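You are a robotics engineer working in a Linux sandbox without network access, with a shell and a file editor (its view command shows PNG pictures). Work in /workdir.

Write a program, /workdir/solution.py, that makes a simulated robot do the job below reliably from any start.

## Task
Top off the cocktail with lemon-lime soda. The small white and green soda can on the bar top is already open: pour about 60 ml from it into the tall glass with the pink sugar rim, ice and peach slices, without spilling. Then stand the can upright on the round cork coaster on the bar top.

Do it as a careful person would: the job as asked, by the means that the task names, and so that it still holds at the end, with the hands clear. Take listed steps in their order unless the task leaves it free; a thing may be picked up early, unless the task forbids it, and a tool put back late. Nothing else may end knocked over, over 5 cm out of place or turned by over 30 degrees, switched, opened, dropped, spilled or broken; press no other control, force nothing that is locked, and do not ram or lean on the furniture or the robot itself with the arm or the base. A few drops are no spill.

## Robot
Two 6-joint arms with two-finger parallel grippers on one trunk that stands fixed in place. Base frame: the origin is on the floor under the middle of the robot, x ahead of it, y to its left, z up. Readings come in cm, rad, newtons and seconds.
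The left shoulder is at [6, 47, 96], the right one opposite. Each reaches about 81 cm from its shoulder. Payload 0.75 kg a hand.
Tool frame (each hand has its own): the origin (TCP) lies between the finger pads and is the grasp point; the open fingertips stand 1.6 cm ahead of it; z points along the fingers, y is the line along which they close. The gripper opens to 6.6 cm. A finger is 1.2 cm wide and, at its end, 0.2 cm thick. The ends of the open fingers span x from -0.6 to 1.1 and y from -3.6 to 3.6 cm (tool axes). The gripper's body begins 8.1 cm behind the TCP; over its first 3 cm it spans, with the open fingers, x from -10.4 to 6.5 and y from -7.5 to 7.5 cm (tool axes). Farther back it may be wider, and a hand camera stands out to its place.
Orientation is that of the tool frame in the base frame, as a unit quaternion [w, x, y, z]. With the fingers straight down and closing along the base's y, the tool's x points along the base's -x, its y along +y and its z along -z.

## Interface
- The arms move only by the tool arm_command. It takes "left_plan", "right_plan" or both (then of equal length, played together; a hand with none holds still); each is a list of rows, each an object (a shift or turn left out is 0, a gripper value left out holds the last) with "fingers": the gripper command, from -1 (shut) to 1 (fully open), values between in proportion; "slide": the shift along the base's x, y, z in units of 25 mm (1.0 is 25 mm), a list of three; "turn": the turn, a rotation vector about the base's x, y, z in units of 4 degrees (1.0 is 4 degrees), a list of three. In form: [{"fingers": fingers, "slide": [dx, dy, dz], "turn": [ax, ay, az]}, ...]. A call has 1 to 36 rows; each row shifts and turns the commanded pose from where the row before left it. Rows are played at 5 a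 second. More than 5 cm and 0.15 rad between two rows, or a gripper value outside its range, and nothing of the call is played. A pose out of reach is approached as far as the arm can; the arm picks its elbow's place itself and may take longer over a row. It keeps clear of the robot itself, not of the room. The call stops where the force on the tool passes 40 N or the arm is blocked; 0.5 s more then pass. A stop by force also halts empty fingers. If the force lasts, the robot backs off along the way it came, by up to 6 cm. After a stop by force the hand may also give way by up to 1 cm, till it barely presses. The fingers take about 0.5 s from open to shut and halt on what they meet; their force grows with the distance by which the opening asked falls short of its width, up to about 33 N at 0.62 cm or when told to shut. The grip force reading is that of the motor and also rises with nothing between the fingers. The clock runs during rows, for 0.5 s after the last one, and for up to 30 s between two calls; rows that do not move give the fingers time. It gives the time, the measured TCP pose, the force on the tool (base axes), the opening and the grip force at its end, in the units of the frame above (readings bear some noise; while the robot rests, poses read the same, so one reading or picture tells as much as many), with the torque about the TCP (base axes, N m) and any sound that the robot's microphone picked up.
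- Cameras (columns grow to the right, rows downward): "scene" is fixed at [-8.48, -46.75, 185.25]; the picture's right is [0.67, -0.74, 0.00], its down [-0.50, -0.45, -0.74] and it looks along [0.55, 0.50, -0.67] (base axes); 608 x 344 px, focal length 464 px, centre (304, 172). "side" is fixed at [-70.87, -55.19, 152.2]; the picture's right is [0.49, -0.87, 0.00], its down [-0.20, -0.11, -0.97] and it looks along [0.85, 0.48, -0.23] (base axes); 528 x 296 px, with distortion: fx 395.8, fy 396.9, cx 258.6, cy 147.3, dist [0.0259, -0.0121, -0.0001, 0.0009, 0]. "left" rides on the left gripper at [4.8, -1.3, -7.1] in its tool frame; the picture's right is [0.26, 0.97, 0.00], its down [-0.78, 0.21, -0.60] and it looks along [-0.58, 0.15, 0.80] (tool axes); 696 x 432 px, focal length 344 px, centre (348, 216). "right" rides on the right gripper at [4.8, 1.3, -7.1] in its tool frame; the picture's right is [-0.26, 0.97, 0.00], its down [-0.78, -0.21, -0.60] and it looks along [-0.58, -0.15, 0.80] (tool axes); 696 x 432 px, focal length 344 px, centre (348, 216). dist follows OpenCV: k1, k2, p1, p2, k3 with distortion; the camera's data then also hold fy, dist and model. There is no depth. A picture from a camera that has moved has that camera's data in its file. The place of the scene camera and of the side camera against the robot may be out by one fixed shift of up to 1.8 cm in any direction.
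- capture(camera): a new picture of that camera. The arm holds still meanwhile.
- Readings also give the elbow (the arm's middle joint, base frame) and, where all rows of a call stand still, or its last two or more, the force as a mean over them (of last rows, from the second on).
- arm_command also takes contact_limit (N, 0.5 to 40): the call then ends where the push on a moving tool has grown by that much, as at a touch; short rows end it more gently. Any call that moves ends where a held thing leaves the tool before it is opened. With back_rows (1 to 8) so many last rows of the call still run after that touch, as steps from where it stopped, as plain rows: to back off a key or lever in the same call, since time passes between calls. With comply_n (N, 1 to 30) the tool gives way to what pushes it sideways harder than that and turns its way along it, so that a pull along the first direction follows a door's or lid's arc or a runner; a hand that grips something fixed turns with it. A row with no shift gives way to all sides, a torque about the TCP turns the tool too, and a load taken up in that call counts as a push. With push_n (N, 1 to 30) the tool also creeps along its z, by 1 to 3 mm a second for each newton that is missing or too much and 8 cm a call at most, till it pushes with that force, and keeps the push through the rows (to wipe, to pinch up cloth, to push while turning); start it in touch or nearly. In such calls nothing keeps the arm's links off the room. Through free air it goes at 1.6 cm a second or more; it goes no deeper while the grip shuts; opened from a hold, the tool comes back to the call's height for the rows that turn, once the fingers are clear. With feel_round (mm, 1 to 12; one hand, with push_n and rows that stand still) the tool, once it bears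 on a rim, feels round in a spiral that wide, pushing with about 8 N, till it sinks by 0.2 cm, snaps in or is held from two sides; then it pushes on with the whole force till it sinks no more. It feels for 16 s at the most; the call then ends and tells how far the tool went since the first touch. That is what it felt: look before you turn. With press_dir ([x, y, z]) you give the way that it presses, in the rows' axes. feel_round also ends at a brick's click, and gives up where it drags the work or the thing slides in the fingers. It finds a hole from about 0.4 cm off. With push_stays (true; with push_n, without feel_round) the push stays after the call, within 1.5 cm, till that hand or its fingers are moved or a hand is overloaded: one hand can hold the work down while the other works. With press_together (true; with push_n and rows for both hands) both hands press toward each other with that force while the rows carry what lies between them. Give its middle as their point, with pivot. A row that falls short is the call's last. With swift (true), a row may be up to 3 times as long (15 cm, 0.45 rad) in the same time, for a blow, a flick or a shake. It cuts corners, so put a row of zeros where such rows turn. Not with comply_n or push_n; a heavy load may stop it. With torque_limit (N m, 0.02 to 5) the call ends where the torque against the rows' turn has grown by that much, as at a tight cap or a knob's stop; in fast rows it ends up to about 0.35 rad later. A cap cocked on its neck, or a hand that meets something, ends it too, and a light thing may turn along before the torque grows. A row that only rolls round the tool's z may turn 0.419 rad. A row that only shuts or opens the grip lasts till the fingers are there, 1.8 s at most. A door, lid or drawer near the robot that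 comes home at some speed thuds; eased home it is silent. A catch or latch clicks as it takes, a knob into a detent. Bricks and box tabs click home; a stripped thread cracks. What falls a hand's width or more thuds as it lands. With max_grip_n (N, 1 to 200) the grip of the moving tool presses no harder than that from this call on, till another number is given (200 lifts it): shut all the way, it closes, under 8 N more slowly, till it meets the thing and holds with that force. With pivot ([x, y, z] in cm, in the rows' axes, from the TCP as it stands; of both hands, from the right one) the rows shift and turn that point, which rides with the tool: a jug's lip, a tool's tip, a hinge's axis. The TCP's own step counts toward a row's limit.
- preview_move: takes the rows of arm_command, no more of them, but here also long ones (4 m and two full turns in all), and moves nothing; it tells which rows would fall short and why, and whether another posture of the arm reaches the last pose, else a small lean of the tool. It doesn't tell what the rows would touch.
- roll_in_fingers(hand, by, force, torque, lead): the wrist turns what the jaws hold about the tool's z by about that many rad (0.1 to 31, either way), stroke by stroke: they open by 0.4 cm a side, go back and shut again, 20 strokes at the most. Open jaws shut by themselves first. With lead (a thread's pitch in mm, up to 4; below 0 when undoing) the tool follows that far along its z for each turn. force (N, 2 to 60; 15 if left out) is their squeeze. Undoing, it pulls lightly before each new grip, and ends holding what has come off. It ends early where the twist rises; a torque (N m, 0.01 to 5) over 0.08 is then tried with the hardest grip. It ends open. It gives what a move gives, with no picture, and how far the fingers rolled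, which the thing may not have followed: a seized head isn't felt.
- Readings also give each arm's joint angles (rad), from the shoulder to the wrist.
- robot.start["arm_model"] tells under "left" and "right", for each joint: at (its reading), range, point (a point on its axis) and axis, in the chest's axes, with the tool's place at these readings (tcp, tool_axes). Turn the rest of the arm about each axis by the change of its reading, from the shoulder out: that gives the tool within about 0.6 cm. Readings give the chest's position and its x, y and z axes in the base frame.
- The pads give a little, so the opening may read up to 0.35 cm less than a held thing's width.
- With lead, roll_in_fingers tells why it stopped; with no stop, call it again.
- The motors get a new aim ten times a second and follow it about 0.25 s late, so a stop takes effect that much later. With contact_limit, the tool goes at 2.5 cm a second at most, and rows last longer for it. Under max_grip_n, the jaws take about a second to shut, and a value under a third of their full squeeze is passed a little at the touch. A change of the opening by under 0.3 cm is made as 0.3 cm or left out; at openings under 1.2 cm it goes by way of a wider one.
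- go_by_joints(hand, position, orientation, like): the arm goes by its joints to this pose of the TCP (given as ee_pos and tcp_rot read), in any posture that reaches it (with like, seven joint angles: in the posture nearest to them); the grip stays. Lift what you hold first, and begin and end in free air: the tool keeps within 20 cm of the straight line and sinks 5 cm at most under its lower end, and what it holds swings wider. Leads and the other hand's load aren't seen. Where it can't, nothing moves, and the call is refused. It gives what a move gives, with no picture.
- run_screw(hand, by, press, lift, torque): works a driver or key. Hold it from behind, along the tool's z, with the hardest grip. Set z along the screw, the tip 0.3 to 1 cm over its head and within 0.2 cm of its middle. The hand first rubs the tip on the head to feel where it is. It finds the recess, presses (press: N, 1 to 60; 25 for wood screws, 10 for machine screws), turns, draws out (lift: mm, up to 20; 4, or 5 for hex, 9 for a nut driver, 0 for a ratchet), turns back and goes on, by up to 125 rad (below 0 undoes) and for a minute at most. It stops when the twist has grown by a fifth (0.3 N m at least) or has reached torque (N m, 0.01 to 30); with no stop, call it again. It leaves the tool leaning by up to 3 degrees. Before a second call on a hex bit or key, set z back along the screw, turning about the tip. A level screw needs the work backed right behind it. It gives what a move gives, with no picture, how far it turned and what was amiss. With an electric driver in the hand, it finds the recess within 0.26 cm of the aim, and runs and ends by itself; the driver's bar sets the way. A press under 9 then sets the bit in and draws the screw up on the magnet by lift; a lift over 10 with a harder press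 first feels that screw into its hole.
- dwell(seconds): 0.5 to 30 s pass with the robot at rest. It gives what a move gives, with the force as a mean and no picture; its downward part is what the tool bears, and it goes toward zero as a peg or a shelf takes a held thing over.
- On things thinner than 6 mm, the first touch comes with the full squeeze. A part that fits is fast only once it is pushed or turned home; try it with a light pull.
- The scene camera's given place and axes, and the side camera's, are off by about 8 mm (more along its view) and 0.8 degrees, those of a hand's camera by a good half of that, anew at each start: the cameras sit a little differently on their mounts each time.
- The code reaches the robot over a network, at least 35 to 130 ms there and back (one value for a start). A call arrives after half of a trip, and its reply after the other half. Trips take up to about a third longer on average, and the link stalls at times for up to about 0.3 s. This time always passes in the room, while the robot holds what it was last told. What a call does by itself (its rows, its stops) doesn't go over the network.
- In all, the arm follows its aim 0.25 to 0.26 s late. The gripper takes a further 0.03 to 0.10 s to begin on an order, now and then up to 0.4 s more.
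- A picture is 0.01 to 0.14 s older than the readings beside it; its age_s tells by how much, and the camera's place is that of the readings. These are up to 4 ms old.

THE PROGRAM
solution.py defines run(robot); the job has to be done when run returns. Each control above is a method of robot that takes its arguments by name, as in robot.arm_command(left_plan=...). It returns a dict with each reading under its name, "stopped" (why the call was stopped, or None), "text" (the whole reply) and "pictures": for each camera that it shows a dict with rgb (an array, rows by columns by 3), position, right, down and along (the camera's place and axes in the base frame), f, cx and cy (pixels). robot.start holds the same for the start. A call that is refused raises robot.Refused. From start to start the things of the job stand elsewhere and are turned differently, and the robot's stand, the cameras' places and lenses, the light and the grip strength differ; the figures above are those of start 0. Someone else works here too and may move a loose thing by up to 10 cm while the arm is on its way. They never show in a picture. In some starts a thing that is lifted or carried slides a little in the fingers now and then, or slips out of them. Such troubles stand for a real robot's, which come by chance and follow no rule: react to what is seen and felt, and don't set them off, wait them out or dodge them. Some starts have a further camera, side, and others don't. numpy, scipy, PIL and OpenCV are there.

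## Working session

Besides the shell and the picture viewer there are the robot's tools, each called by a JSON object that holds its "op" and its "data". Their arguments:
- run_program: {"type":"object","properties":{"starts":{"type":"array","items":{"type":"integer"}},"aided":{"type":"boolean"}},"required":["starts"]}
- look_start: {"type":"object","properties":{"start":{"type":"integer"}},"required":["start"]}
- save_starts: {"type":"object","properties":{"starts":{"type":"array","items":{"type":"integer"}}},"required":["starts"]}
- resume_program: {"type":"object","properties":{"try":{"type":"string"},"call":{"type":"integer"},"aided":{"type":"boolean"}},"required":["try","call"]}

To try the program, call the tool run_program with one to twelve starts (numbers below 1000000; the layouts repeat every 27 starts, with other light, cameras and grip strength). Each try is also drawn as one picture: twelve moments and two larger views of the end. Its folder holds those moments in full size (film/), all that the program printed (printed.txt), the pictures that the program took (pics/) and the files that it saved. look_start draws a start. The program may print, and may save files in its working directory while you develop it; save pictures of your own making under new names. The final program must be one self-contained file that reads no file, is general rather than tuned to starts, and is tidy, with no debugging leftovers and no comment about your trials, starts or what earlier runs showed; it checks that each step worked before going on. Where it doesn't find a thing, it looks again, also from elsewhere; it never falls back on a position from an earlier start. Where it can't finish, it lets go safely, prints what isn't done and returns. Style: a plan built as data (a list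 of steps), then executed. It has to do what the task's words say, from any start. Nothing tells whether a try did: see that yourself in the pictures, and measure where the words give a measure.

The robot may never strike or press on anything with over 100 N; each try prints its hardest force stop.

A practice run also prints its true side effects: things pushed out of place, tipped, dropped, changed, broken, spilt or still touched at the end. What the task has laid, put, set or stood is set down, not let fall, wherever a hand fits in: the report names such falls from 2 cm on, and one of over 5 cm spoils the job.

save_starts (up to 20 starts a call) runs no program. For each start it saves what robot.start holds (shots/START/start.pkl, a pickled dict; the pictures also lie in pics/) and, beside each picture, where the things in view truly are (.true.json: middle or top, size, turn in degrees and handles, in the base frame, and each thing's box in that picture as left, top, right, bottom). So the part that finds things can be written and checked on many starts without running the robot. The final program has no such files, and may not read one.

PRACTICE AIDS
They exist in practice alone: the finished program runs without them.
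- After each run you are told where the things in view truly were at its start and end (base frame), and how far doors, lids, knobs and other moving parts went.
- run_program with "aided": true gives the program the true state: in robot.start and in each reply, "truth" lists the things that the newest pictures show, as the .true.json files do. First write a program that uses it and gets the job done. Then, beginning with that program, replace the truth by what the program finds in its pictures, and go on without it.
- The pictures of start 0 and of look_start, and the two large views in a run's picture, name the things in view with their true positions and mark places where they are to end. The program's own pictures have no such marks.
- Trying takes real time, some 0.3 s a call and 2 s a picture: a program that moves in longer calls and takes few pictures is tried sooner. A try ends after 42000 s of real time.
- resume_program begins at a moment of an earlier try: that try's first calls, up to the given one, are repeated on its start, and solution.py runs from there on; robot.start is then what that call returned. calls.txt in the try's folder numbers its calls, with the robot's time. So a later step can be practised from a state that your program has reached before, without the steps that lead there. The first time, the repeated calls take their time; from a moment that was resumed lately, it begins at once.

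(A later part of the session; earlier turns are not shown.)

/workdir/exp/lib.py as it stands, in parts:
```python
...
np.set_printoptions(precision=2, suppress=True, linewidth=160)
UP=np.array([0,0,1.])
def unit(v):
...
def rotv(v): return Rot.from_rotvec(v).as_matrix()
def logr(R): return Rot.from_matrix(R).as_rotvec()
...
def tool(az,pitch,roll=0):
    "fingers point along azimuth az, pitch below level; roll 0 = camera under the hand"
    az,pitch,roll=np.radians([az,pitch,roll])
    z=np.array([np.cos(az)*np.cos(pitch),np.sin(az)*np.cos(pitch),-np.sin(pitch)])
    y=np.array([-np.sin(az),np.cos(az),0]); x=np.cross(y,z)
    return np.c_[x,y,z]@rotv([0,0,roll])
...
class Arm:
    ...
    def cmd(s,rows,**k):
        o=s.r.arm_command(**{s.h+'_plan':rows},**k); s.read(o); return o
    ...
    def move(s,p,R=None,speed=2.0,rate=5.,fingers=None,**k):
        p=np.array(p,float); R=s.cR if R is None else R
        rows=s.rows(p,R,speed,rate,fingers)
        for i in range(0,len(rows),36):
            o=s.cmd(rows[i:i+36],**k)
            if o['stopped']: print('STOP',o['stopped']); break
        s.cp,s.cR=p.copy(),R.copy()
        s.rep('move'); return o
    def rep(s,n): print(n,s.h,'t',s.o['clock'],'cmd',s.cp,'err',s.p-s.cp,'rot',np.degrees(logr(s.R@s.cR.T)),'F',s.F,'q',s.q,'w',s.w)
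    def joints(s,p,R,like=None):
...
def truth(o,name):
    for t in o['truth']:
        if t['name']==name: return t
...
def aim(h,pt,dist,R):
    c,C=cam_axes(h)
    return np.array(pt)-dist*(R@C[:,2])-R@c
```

```bash
cd /workdir; cut -c1-330 runs/004_start1/printed.txt | grep -v '^left\|^chest'; ls runs/004_start1/pics | grep png | tr '\n' ' '
cat > tools/grid.py <<'E'
import sys,cv2,numpy as np,glob,os
# grid.py out cols scale crop(x0,y0,x1,y1|-) flip files...
out,cols,sc,crop,flip=sys.argv[1],int(sys.argv[2]),float(sys.argv[3]),sys.argv[4],int(sys.argv[5])
ims=[]
for f in sys.argv[6:]:
    im=cv2.imread(f)
    if crop!='-':
        x0,y0,x1,y1=map(int,crop.split(',')); im=im[y0:y1,x0:x1]
    if flip: im=im[::-1,::-1]
    im=cv2.resize(im,None,fx=sc,fy=sc,interpolation=cv2.INTER_CUBIC if sc>1 else cv2.INTER_AREA)
    if ims and im.shape!=ims[0].shape: im=cv2.resize(im,ims[0].shape[1::-1])
    p=f.split('/'); cv2.putText(im,(p[1][-9:]+' ' if len(p)>2 else '')+p[-1][:-4],(3,14),0,0.45,(0,0,255),1); ims.append(im)
while len(ims)%cols: ims.append(ims[0]*0)
cv2.imwrite(out,np.vstack([np.hstack(ims[i:i+cols]) for i in range(0,len(ims),cols)]))
E
python3 tools/grid.py view/a.png 4 1 130,0,560,400 1 $(ls runs/004_start1/pics/*left.png | tail -n +2)
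```

```text
move right t 4.6 cmd [ 33.01 -24.47 114.  ] err [ 0.05 -0.06  0.14] rot [0.46 0.16 0.19] F [-0.3 -1.5  6.5] q [ 0.27 -0.44  0.    2.07  1.    1.05 -1.31] w 6.59
move right t 6.7 cmd [ 33.63 -22.57 101.  ] err [-0.1   0.01  0.26] rot [ 0.58 -0.27  0.24] F [ 0.8 -2.4  5.9] q [ 0.34 -0.27  0.    2.38  1.36  0.79 -1.85] w 6.59
move right t 7.5 cmd [ 33.73 -22.58 100.74] err [-0.24  0.01  0.13] rot [ 0.87 -0.04  0.35] F [-4.4 -1.2  2.1] q [ 0.34 -0.26  0.    2.38  1.36  0.78 -1.85] w 6.59
move right t 9.1 cmd [ 35.79 -15.91 100.  ] err [-0.28 -0.31 -0.36] rot [0.19 0.6  0.33] F [-8.4 -6.2  0.6] q [ 0.53 -0.09  0.    2.25  1.47  0.62 -1.86] w 6.59
move right t 9.9 cmd [ 36.08 -15.61 100.36] err [-0.25 -0.13 -0.33] rot [0.55 0.5  0.17] F [-8.8 -6.8 -0.8] q [ 0.55 -0.08  0.    2.23  1.48  0.6  -1.86] w 6.59
clock: 12.6
right_ee_pos: [35.92, -15.65, 100.07]
right_tcp_rot: [0.408, -0.509, 0.699, 0.293]
right_contact_force: [-3.8, -2.6, 1.9]
right_mean force: [-7.16, -4.73, 0.78]
right_wrist_torque: [-0.11, -0.07, 0.01]
right_grip_width: 5.5
right_grasp_force: 15.5
right_joint angles: [0.546, -0.08, 0.0, 2.231, 1.477, 0.602, -1.866]
right_elbow: [9.0, -45.2, 126.41]
right joints allow a turn about the tool's z of: [4.887, -1.222]
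[{'name': 'lemon-lime soda can', 'centre': [36.0, -16.2, 99.5], 'size': [5.7, 5.7, 9.9], 'yaw': 161.0, 'tilt': 0, 'foot_top_z': [94.5, 104.4]}, {'name': 'sugar-rimmed glass', 'centre': [54.4, -16.2, 105.8], 'size': [7.9, 7.9, 22.6], 'yaw': 90.0, 'tilt': 0, 'foot_top_z': [94.5, 117.1]}, {'name': 'coaster', 'centre': [45.5, 4.7, 9
move right t 16.2 cmd [ 36.08 -15.61 120.36] err [ 0.43  0.35 -1.57] rot [-0.62  1.75  0.31] F [-0.5  0.2 -8. ] q [ 0.55 -0.2   0.    1.69  0.78  0.93 -0.94] w 5.5
{'name': 'lemon-lime soda can', 'centre': [36.5, -15.7, 118.4], 'size': [5.7, 5.7, 9.9], 'yaw': 162.0, 'tilt': 1, 'foot_top_z': [113.4, 123.5]} [ 36.51 -15.26 118.79]
move left t 22.2 cmd [ 42.35  -1.13 123.87] err [ 0.19  0.15 -0.69] rot [0.25 0.56 0.55] F [-8.4 10.  -7.3] q [ 0.88  0.61  0.    0.28  0.13  1.4  -0.12] w 6.59
move left t 23.5 cmd [ 42.35  -1.13 117.87] err [ 0.61 -0.49 -2.48] rot [1.89 1.58 0.18] F [ 17.2 -21.4  11.5] q [ 0.88  0.41  0.    0.89  0.15  1.02 -0.19] w 6.59
move right t 27.3 cmd [ 58.32 -23.61 120.54] err [ 0.03  0.19 -0.9 ] rot [0.06 0.51 0.54] F [-16.2  -5.8 -12.5] q [ 0.41  0.17  0.    1.22  0.07  0.74 -0.05] w 5.47
move right t 30.0 cmd [ 57.46 -21.76 121.34] err [ 0.15  0.03 -0.59] rot [0.32 0.48 0.4 ] F [-1.3 -2.2  0.5] q [ 0.58  0.18  0.    1.2  -0.55  0.78  0.04] w 5.47
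move right t 31.8 cmd [ 57.21 -21.23 121.13] err [ 0.12 -0.02 -0.35] rot [0.29 0.22 0.27] F [ 1.6 -1.   4.6] q [ 0.63  0.19  0.    1.23 -0.75  0.78  0.07] w 5.47
40 ['clock: 31.8']
{'name': 'lemon-lime soda can', 'centre': [57.2, -21.7, 120.3], 'size': [5.7, 5.7, 9.9], 'yaw': 118.0, 'tilt': 39, 'foot_top_z': [114.2, 126.4]} {'name': 'sugar-rimmed glass', 'centre': [54.4, -16.2, 105.8], 'size': [7.9, 7.9, 22.6], 'yaw': 90.0, 'tilt': 0, 'foot_top_z': [94.5, 117.1]}
move right t 33.1 cmd [ 57.26 -21.35 121.07] err [ 0.16 -0.02 -0.54] rot [0.4  0.49 0.37] F [1.4 1.8 4.9] q [ 0.64  0.19  0.    1.25 -0.82  0.78  0.08] w 5.47
44 ['clock: 33.1']
{'name': 'lemon-lime soda can', 'centre': [57.3, -21.9, 120.1], 'size': [5.7, 5.7, 9.9], 'yaw': 118.0, 'tilt': 42, 'foot_top_z': [114.0, 126.1]} {'name': 'sugar-rimmed glass', 'centre': [54.4, -16.2, 105.8], 'size': [7.9, 7.9, 22.6], 'yaw': 90.0, 'tilt': 0, 'foot_top_z': [94.5, 117.1]}
move right t 34.7 cmd [ 57.31 -21.44 121.01] err [ 0.17  0.02 -0.46] rot [0.32 0.49 0.46] F [0.7 0.6 3.7] q [ 0.65  0.19  0.    1.27 -0.89  0.78  0.08] w 5.47
48 ['clock: 34.7']
{'name': 'lemon-lime soda can', 'centre': [57.3, -21.9, 120.1], 'size': [5.7, 5.7, 9.9], 'yaw': 119.0, 'tilt': 46, 'foot_top_z': [114.1, 126.0]} {'name': 'sugar-rimmed glass', 'centre': [54.4, -16.2, 105.8], 'size': [7.9, 7.9, 22.6], 'yaw': 90.0, 'tilt': 0, 'foot_top_z': [94.5, 117.1]}
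move right t 35.9 cmd [ 57.34 -21.51 120.96] err [ 0.11  0.09 -0.45] rot [0.41 0.55 0.41] F [ 1.1 -0.3  4.4] q [ 0.66  0.19  0.    1.29 -0.96  0.78  0.09] w 5.47
52 ['clock: 35.9']
{'name': 'lemon-lime soda can', 'centre': [57.3, -22.0, 120.0], 'size': [5.7, 5.7, 9.9], 'yaw': 119.0, 'tilt': 50, 'foot_top_z': [114.3, 125.8]} {'name': 'sugar-rimmed glass', 'centre': [54.4, -16.2, 105.8], 'size': [7.9, 7.9, 22.6], 'yaw': 90.0, 'tilt': 0, 'foot_top_z': [94.5, 117.1]}
move right t 37.2 cmd [ 57.36 -21.56 120.92] err [ 0.12  0.14 -0.44] rot [0.4  0.38 0.42] F [-0.2 -2.9  1.2] q [ 0.67  0.19  0.    1.31 -1.04  0.78  0.1 ] w 5.47
56 ['clock: 37.2']
{'name': 'lemon-lime soda can', 'centre': [57.4, -22.0, 120.0], 'size': [5.7, 5.7, 9.9], 'yaw': 119.0, 'tilt': 54, 'foot_top_z': [114.4, 125.6]} {'name': 'sugar-rimmed glass', 'centre': [54.4, -16.2, 105.8], 'size': [7.9, 7.9, 22.6], 'yaw': 90.0, 'tilt': 0, 'foot_top_z': [94.5, 117.1]}
move right t 38.4 cmd [ 57.38 -21.58 120.88] err [ 0.22  0.04 -0.37] rot [0.74 0.65 0.61] F [1.3 1.5 4.9] q [ 0.68  0.19  0.    1.32 -1.1   0.78  0.09] w 5.47
60 ['clock: 38.4']
{'name': 'lemon-lime soda can', 'centre': [57.5, -22.2, 120.1], 'size': [5.7, 5.7, 9.9], 'yaw': 120.0, 'tilt': 58, 'foot_top_z': [114.6, 125.5]} {'name': 'sugar-rimmed glass', 'centre': [54.4, -16.2, 105.8], 'size': [7.9, 7.9, 22.6], 'yaw': 90.0, 'tilt': 0, 'foot_top_z': [94.5, 117.1]}
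move right t 40.1 cmd [ 57.38 -21.59 121.03] err [ 0.14  0.07 -0.3 ] rot [0.57 0.7  0.45] F [ 2.  -0.4  3.7] q [ 0.69  0.2   0.    1.33 -1.17  0.79  0.09] w 5.47
64 ['clock: 40.1']
{'name': 'lemon-lime soda can', 'centre': [57.4, -22.2, 120.3], 'size': [5.7, 5.7, 9.9], 'yaw': 120.0, 'tilt': 61, 'foot_top_z': [115.1, 125.5]} {'name': 'sugar-rimmed glass', 'centre': [54.4, -16.2, 105.8], 'size': [7.9, 7.9, 22.6], 'yaw': 90.0, 'tilt': 0, 'foot_top_z': [94.5, 117.1]}
move right t 41.5 cmd [ 57.37 -21.57 121.19] err [ 0.17  0.07 -0.51] rot [0.36 0.68 0.73] F [2.2 0.7 3.5] q [ 0.69  0.2   0.    1.35 -1.24  0.78  0.1 ] w 5.47
68 ['clock: 41.5']
{'name': 'lemon-lime soda can', 'centre': [57.4, -22.2, 120.3], 'size': [5.7, 5.7, 9.9], 'yaw': 121.0, 'tilt': 66, 'foot_top_z': [115.3, 125.3]} {'name': 'sugar-rimmed glass', 'centre': [54.4, -16.2, 105.8], 'size': [7.9, 7.9, 22.6], 'yaw': 90.0, 'tilt': 0, 'foot_top_z': [94.5, 117.1]}
move right t 42.7 cmd [ 57.35 -21.52 121.35] err [ 0.16  0.09 -0.31] rot [0.72 0.71 0.6 ] F [ 0.4 -0.3  4.3] q [ 0.7   0.2   0.    1.36 -1.3   0.79  0.09] w 5.47
72 ['clock: 42.7']
{'name': 'lemon-lime soda can', 'centre': [57.4, -22.1, 120.6], 'size': [5.7, 5.7, 9.9], 'yaw': 122.0, 'tilt': 69, 'foot_top_z': [115.9, 125.4]} {'name': 'sugar-rimmed glass', 'centre': [54.4, -16.2, 105.8], 'size': [7.9, 7.9, 22.6], 'yaw': 90.0, 'tilt': 0, 'foot_top_z': [94.5, 117.1]}
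move right t 44.1 cmd [ 57.32 -21.46 121.5 ] err [ 0.12  0.06 -0.29] rot [0.52 0.65 0.52] F [ 1.1 -1.4  3. ] q [ 0.71  0.2   0.    1.37 -1.37  0.8   0.09] w 5.47
76 ['clock: 44.1']
{'name': 'lemon-lime soda can', 'centre': [57.4, -22.1, 120.9], 'size': [5.7, 5.7, 9.9], 'yaw': 124.0, 'tilt': 73, 'foot_top_z': [116.4, 125.3]} {'name': 'sugar-rimmed glass', 'centre': [54.4, -16.2, 105.8], 'size': [7.9, 7.9, 22.6], 'yaw': 90.0, 'tilt': 0, 'foot_top_z': [94.5, 117.1]}
move right t 45.4 cmd [ 57.28 -21.37 121.65] err [ 0.13  0.02 -0.16] rot [0.76 0.51 0.67] F [2.7 0.4 6.5] q [ 0.71  0.2   0.    1.39 -1.44  0.8   0.1 ] w 5.47
80 ['clock: 45.4']
{'name': 'lemon-lime soda can', 'centre': [57.4, -22.1, 121.1], 'size': [5.7, 5.7, 9.9], 'yaw': 125.0, 'tilt': 77, 'foot_top_z': [117.0, 125.3]} {'name': 'sugar-rimmed glass', 'centre': [54.4, -16.2, 105.8], 'size': [7.9, 7.9, 22.6], 'yaw': 90.0, 'tilt': 0, 'foot_top_z': [94.5, 117.1]}
move right t 47.0 cmd [ 57.23 -21.26 121.98] err [ 0.09  0.16 -0.12] rot [0.6  0.57 0.8 ] F [ 0.4 -0.1  5.9] q [ 0.72  0.2   0.    1.4  -1.5   0.81  0.08] w 5.47
84 ['clock: 47.0']
{'name': 'lemon-lime soda can', 'centre': [57.3, -21.9, 121.5], 'size': [5.7, 5.7, 9.9], 'yaw': 130.0, 'tilt': 81, 'foot_top_z': [117.7, 125.3]} {'name': 'sugar-rimmed glass', 'centre': [54.4, -16.2, 105.8], 'size': [7.9, 7.9, 22.6], 'yaw': 90.0, 'tilt': 0, 'foot_top_z': [94.5, 117.1]}
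move right t 48.2 cmd [ 57.17 -21.13 122.31] err [ 0.01  0.33 -0.07] rot [0.78 0.28 1.26] F [5.1 4.6 8.3] q [ 0.73  0.2   0.    1.41 -1.57  0.81  0.09] w 5.44
88 ['clock: 48.2']
{'name': 'lemon-lime soda can', 'centre': [57.2, -21.6, 121.9], 'size': [5.7, 5.7, 9.9], 'yaw': 135.0, 'tilt': 85, 'foot_top_z': [118.5, 125.4]} {'name': 'sugar-rimmed glass', 'centre': [54.4, -16.2, 105.8], 'size': [7.9, 7.9, 22.6], 'yaw': 90.0, 'tilt': 0, 'foot_top_z': [94.5, 117.1]}
move right t 49.6 cmd [ 57.1  -20.98 122.63] err [ 0.03  0.19 -0.1 ] rot [0.76 0.59 0.91] F [2.4 4.3 8.1] q [ 0.73  0.21  0.    1.42 -1.62  0.82  0.07] w 5.44
92 ['clock: 49.6']
{'name': 'lemon-lime soda can', 'centre': [57.1, -21.6, 122.3], 'size': [5.7, 5.7, 9.9], 'yaw': 171.0, 'tilt': 89, 'foot_top_z': [119.2, 125.3]} {'name': 'sugar-rimmed glass', 'centre': [54.4, -16.2, 105.8], 'size': [7.9, 7.9, 22.6], 'yaw': 90.0, 'tilt': 0, 'foot_top_z': [94.5, 117.1]}
move right t 51.0 cmd [ 57.02 -20.81 122.94] err [ 0.12  0.1  -0.06] rot [0.26 0.57 0.66] F [ 0.2 -0.7  4.5] q [ 0.73  0.21  0.    1.42 -1.68  0.83  0.04] w 5.44
96 ['clock: 51.0']
{'name': 'lemon-lime soda can', 'centre': [57.1, -21.5, 122.6], 'size': [5.7, 5.7, 9.9], 'yaw': -107.0, 'tilt': 93, 'foot_top_z': [119.4, 125.9]} {'name': 'sugar-rimmed glass', 'centre': [54.4, -16.2, 105.8], 'size': [7.9, 7.9, 22.6], 'yaw': 90.0, 'tilt': 0, 'foot_top_z': [94.5, 117.1]}
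move right t 54.2 cmd [ 57.21 -21.23 121.13] err [ 0.49  0.4  -1.77] rot [-1.34  1.33  0.4 ] F [-7.3 -4.9 -8.7] q [ 0.64  0.21  0.    1.23 -0.76  0.79  0.07] w 5.44
move right t 56.4 cmd [ 58.32 -23.61 120.54] err [ 0.77  0.62 -2.71] rot [-1.24  2.18  0.29] F [ 9.   5.8 -0.2] q [ 0.41  0.21  0.    1.2   0.04  0.75 -0.03] w 5.44
[{'name': 'lemon-lime soda can', 'centre': [58.8, -23.2, 117.5], 'size': [5.7, 5.7, 9.9], 'yaw': 117.0, 'tilt': 14, 'foot_top_z': [111.9, 123.1]}, {'name': 'sugar-rimmed glass', 'centre': [54.3, -16.1, 105.8], 'size': [7.9, 7.9, 22.6], 'yaw': 87.0, 'tilt': 0, 'foot_top_z': [94.5, 117.1]}, {'name': 'coaster', 'centre': [45.5, 4.7
000_left.png 000_right.png 000_scene.png 000_side.png 005_right.png 008_right.png 011_right.png 013_right.png 021_left.png 024_left.png 026_left.png 028_left.png 030_left.png 033_left.png 034_right.png 036_left.png 038_left.png 040_left.png 043_left.png 045_left.png 046_right.png 048_left.png 050_left.png 053_left.png 055_left.png 059_left.png 060_scene.png 
```

View /workdir/view/a.png

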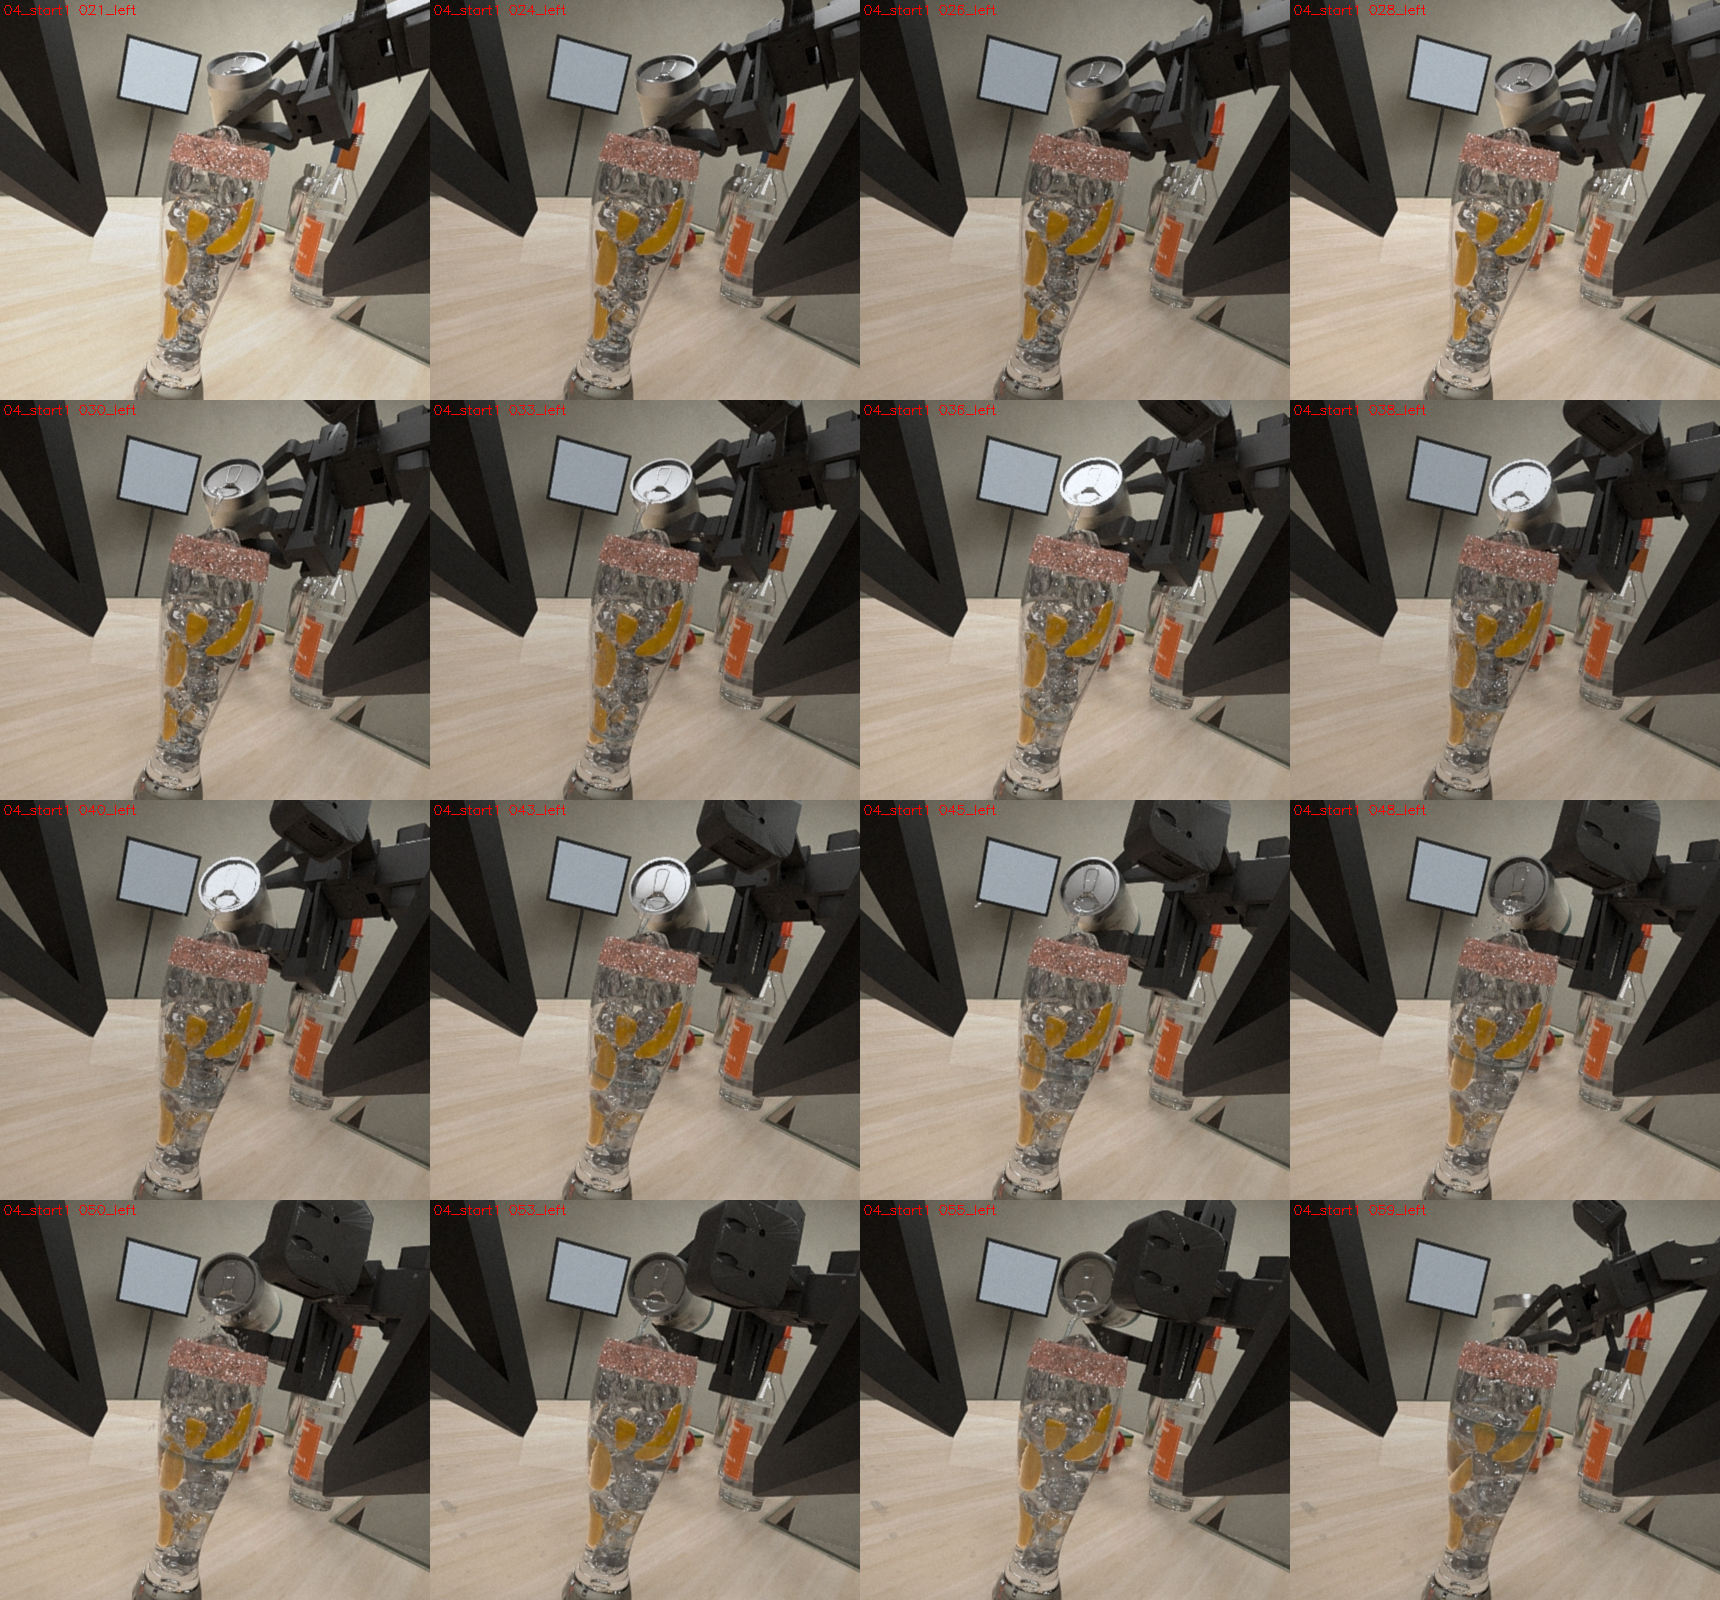

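```bash
cd /workdir; d=runs/004_start1/pics; python3 tools/grid.py view/a.png 5 2.4 280,0,430,345 1 $d/028_left.png $d/030_left.png $d/033_left.png $d/036_left.png $d/038_left.png $d/040_left.png $d/043_left.png $d/045_left.png $d/053_left.png $d/059_left.png; python3 tools/grid.py view/b.png 3 0.9 - 0 $(ls $d/*right.png | tail -n +2)
```

```text
(no output)
```

View /workdir/view/a.png

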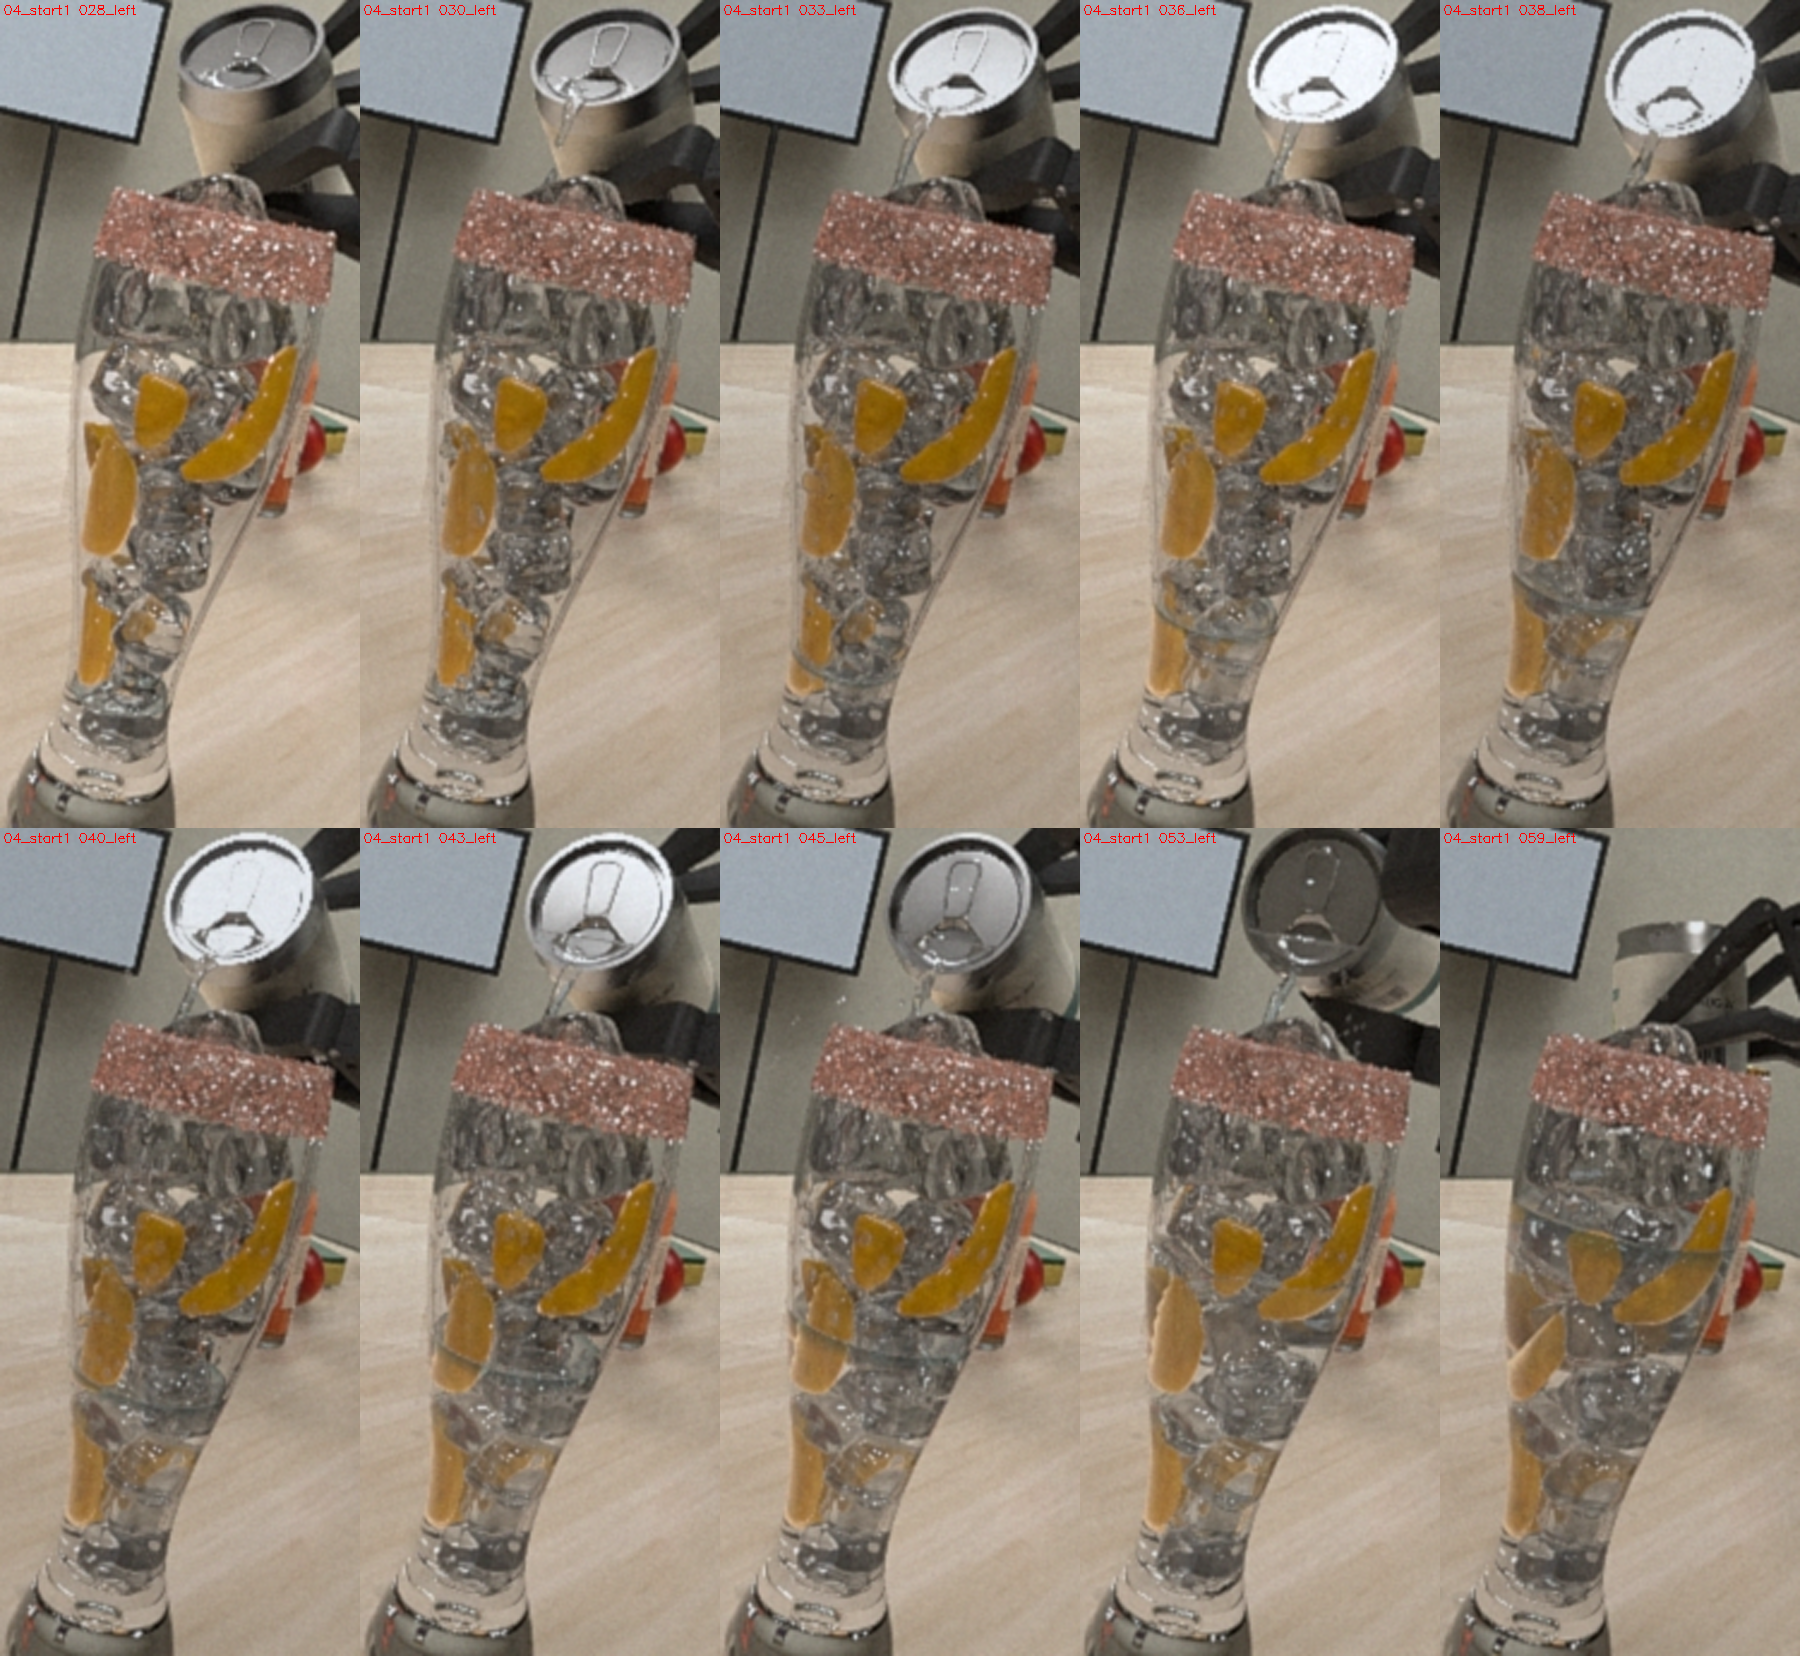

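View /workdir/view/b.png

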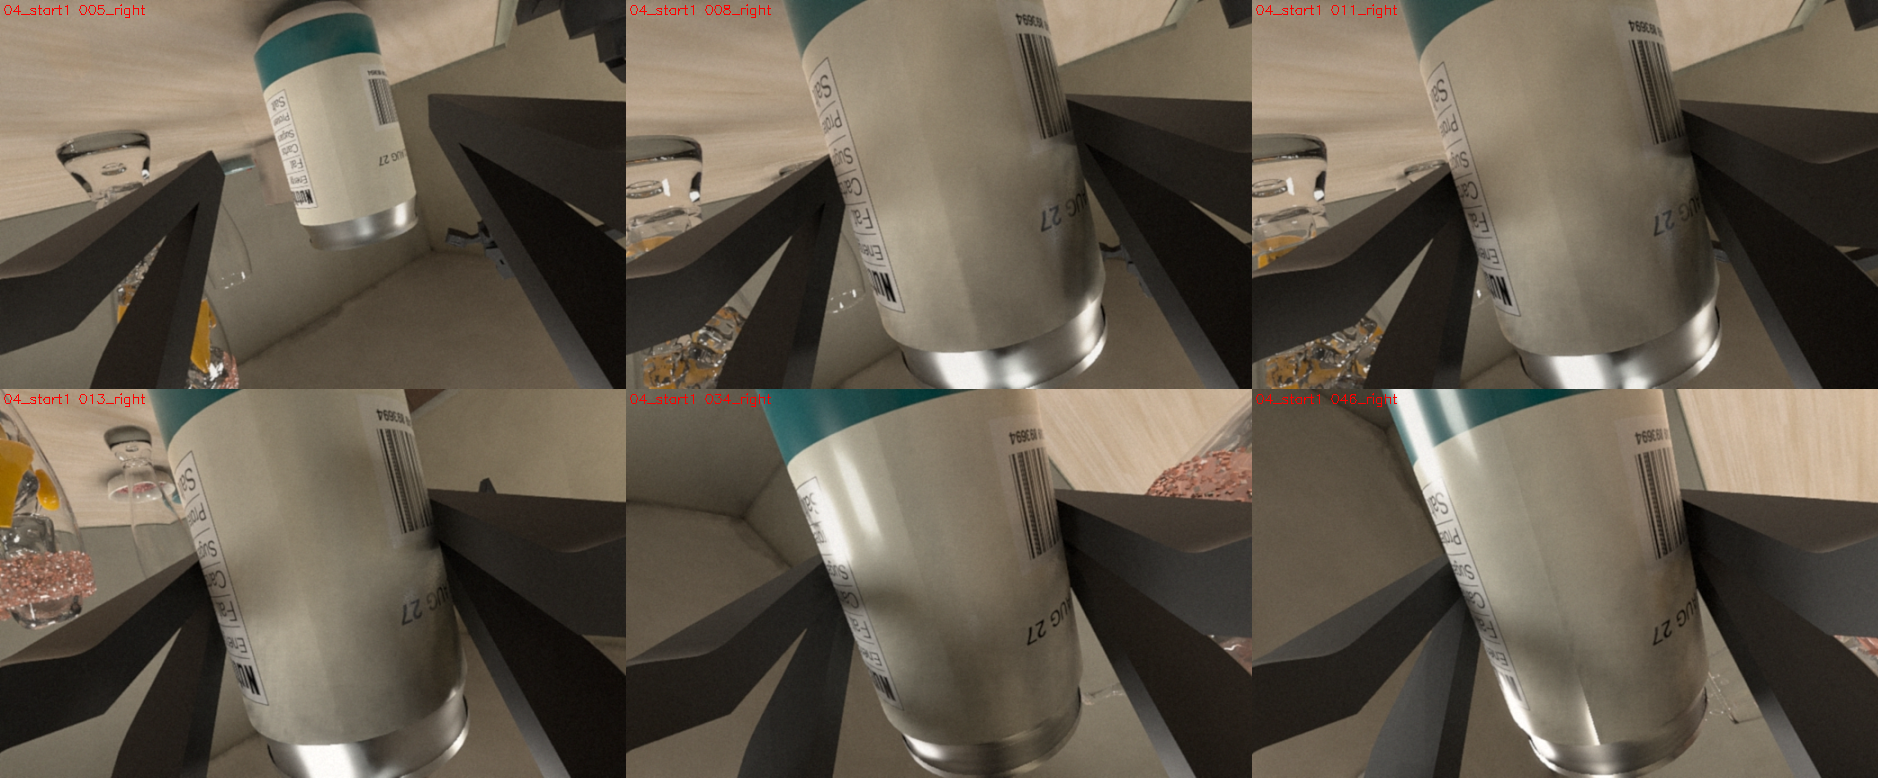

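```bash
cd /workdir; sed -i 's/^    def rep(s,n): print/    def rep(s,n): VERB and print/; s/^UP=np.array/VERB=False\nUP=np.array/' exp/lib.py
cat >> exp/lib.py <<'E'
def settle(A,p,R=None,n=2,tol=0.2,**k):
    p=np.array(p,float); R=A.cR.copy() if R is None else R
    o=A.move(p,R,**k)
    for i in range(n):
        if np.linalg.norm(A.p-p)<tol: break
        o=A.move(A.cp+(p-A.p),rotv(logr(R@A.R.T))@A.cR)
    return o
def extra(o): return [l for l in o['text'].split('\n') if not l.startswith(('left','right','chest','clock'))]
LOG=[]
def snap(robot,cam,tag,*arms):
    o=robot.capture(camera=cam)
    LOG.append(dict(tag=tag,cam=cam,pic=o['pictures'][cam],truth=o.get('truth'),arms={a.h:dict(p=a.p,R=a.R,q=a.q,cp=a.cp,cR=a.cR,w=a.w,t=a.o['clock']) for a in arms},keys=list(o.keys())))
    pickle.dump(LOG,open('log.pkl','wb'))
    return o
def cn(o):
    c=truth(o,'lemon-lime soda can')
    return None if c is None else (c['centre'],c['yaw'],c['tilt'],c['foot_top_z'])
E
cat > exp/e3.py <<'E'
def run(robot):
    st=robot.start
    c=truth(st,'lemon-lime soda can')
    can=np.array(c['centre']); gl=np.array(truth(st,'sugar-rimmed glass')['centre'])
    R=Arm(robot,'right'); L=Arm(robot,'left')
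    az=c['yaw']-90
    T=tool(az,30)
    fw=np.array([np.cos(np.radians(az)),np.sin(np.radians(az)),0])
    g=can+[0,0,0.6]+fw*0.8
    R.move(g-fw*9+[0,0,14],T)
    settle(R,g-fw*7+[0,0,1],T)
    settle(R,g,T)
    o=R.cmd([{'fingers':-1}]*6); print(extra(o),R.w,o['right_grasp_force'])
    o=snap(robot,'right','grip',R); print(cn(o)); c=truth(o,'lemon-lime soda can')
    y=np.radians(c['yaw']); C=rotv([0,0,y])
    Ct=R.R.T@C; ct=R.R.T@(np.array(c['centre'])-R.p)
    R.move(R.cp+[0,0,12],speed=1.5)
    o=snap(robot,'right','up',R); print(cn(o))
    robot.dwell(seconds=15)
    o=snap(robot,'right','up15',R); print(cn(o))
    lip=ct+Ct@[-2.5,0,4.95]
    pt=np.array([38,-28,106.])
    TL=tool(-66,40)
    L.move(aim('left',pt,45,TL)+[0,0,8],TL)
    pa=np.radians(130); pd=np.array([np.cos(pa),np.sin(pa),0])
    def pose(th):
        Cw=rotv([0,0,pa])@rotv([0,np.radians(-th),0]); Rw=Cw@Ct.T
        return pt+[0,0,4]-Rw@lip,Rw
    R.move(*pose(0),speed=1.5)
    R.move(*pose(30),speed=1.5,rate=3)
    for th in range(44,72,3):
        o=R.move(*pose(th),rate=2)
        o=snap(robot,'right',th,R); print(th,extra(R.o),cn(o))
    o=robot.dwell(seconds=5); print(extra(o))
    o=snap(robot,'left',th,R,L)
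    R.move(*pose(0),rate=4)
    o=snap(robot,'right','end',R); print(cn(o))
    o=snap(robot,'scene','end',R)
E
cat exp/lib.py exp/e3.py > solution.py
```

```text
(no output)
```

{"op": "run_program", "data": {"starts": [1], "aided": true}}

```text
start 1: the program ran to its end; ended at 66 s after 40 calls; force stops 0; side effects: soda is still touched; picture: runs/005_start1/film.png
truly, at the start (base frame, cm): lemon-lime soda can middle [35.7, -16.2, 99.4], turned 162.0 degrees; sugar-rimmed glass middle [54.4, -16.2, 105.8], turned 90.0 degrees; coaster middle [45.5, 4.7, 94.8], turned -95.0 degrees; pour spout middle [56.0, -51.8, 124.6], turned 114.0 degrees; peach vodka bottle middle [56.0, -51.8, 108.8], turned 114.0 degrees; paper straw middle [57.0, 46.3, 105.3], turned 166.0 degrees; paper straw middle [57.2, 44.9, 105.3], turned -165.0 degrees; paper straw middle [57.3, 47.1, 105.3], turned 154.0 degrees; paper straw middle [57.8, 47.9, 105.3], turned 143.0 degrees; paper straw middle [57.8, 43.8, 105.3], turned -132.0 degrees; paper straw middle [58.5, 48.5, 105.3], turned 130.0 degrees; paper straw middle [59.8, 48.9, 105.3], turned 96.0 degrees; pint glass middle [60.1, 45.9, 102.0], turned 90.0 degrees; paper straw middle [61.8, 43.4, 105.3], turned -46.0 degrees; paper straw middle [62.5, 44.0, 105.3], turned -35.0 degrees; pour spout middle [61.0, -62.0, 125.2], turned 114.0 degrees
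truly, at the end (base frame, cm): lemon-lime soda can middle [36.5, -25.9, 104.2], turned 131.0 degrees; sugar-rimmed glass middle [54.4, -16.2, 105.8], turned 90.0 degrees; coaster middle [45.5, 4.7, 94.8], turned -95.0 degrees; ice cube middle [53.7, -14.9, 116.6], turned 97.0 degrees; peach vodka bottle middle [56.0, -51.8, 108.8], turned 114.0 degrees; pour spout middle [56.0, -51.8, 124.6], turned 114.0 degrees; peach bellini bottle middle [71.5, -50.5, 105.8], turned 120.0 degrees; peach schnapps bottle middle [61.0, -62.0, 109.1], turned 114.0 degrees; twist-off cap middle [71.5, -50.5, 117.1], turned 120.0 degrees
[] 5.28 32.6
([36.0, -16.3, 99.5], 160.0, 0, [94.5, 104.4])
([36.4, -15.9, 109.7], 161.0, 2, [104.7, 114.8])
([36.5, -15.9, 110.3], 161.0, 1, [105.3, 115.3])
44 [] ([34.5, -24.0, 107.9], 130.0, 44, [102.3, 113.4])
47 [] ([34.5, -24.0, 108.2], 130.0, 47, [102.7, 113.7])
50 [] ([34.4, -23.9, 108.4], 130.0, 50, [103.0, 113.9])
53 [] ([34.4, -23.8, 108.8], 130.0, 53, [103.5, 114.2])
56 [] ([34.4, -23.7, 109.1], 131.0, 56, [103.9, 114.3])
59 [] ([34.4, -23.7, 109.4], 131.0, 59, [104.3, 114.5])
62 [] ([34.4, -23.8, 109.8], 131.0, 62, [104.9, 114.7])
65 [] ([34.5, -23.7, 110.2], 131.0, 65, [105.5, 115.0])
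68 [] ([34.5, -23.8, 110.5], 132.0, 68, [105.9, 115.1])
71 [] ([34.5, -23.8, 110.9], 132.0, 71, [106.5, 115.3])
[]
([36.5, -25.8, 104.1], 130.0, 1, [99.1, 109.2])
```

```bash
cd /workdir; d=runs/005_start1/pics; python3 tools/grid.py view/b.png 4 0.65 - 0 $(ls $d/*.png | tail -n +5); ls runs/005_start1
```

```text
calls.txt
film
film.png
log.pkl
pics
printed.txt
solution.py
```

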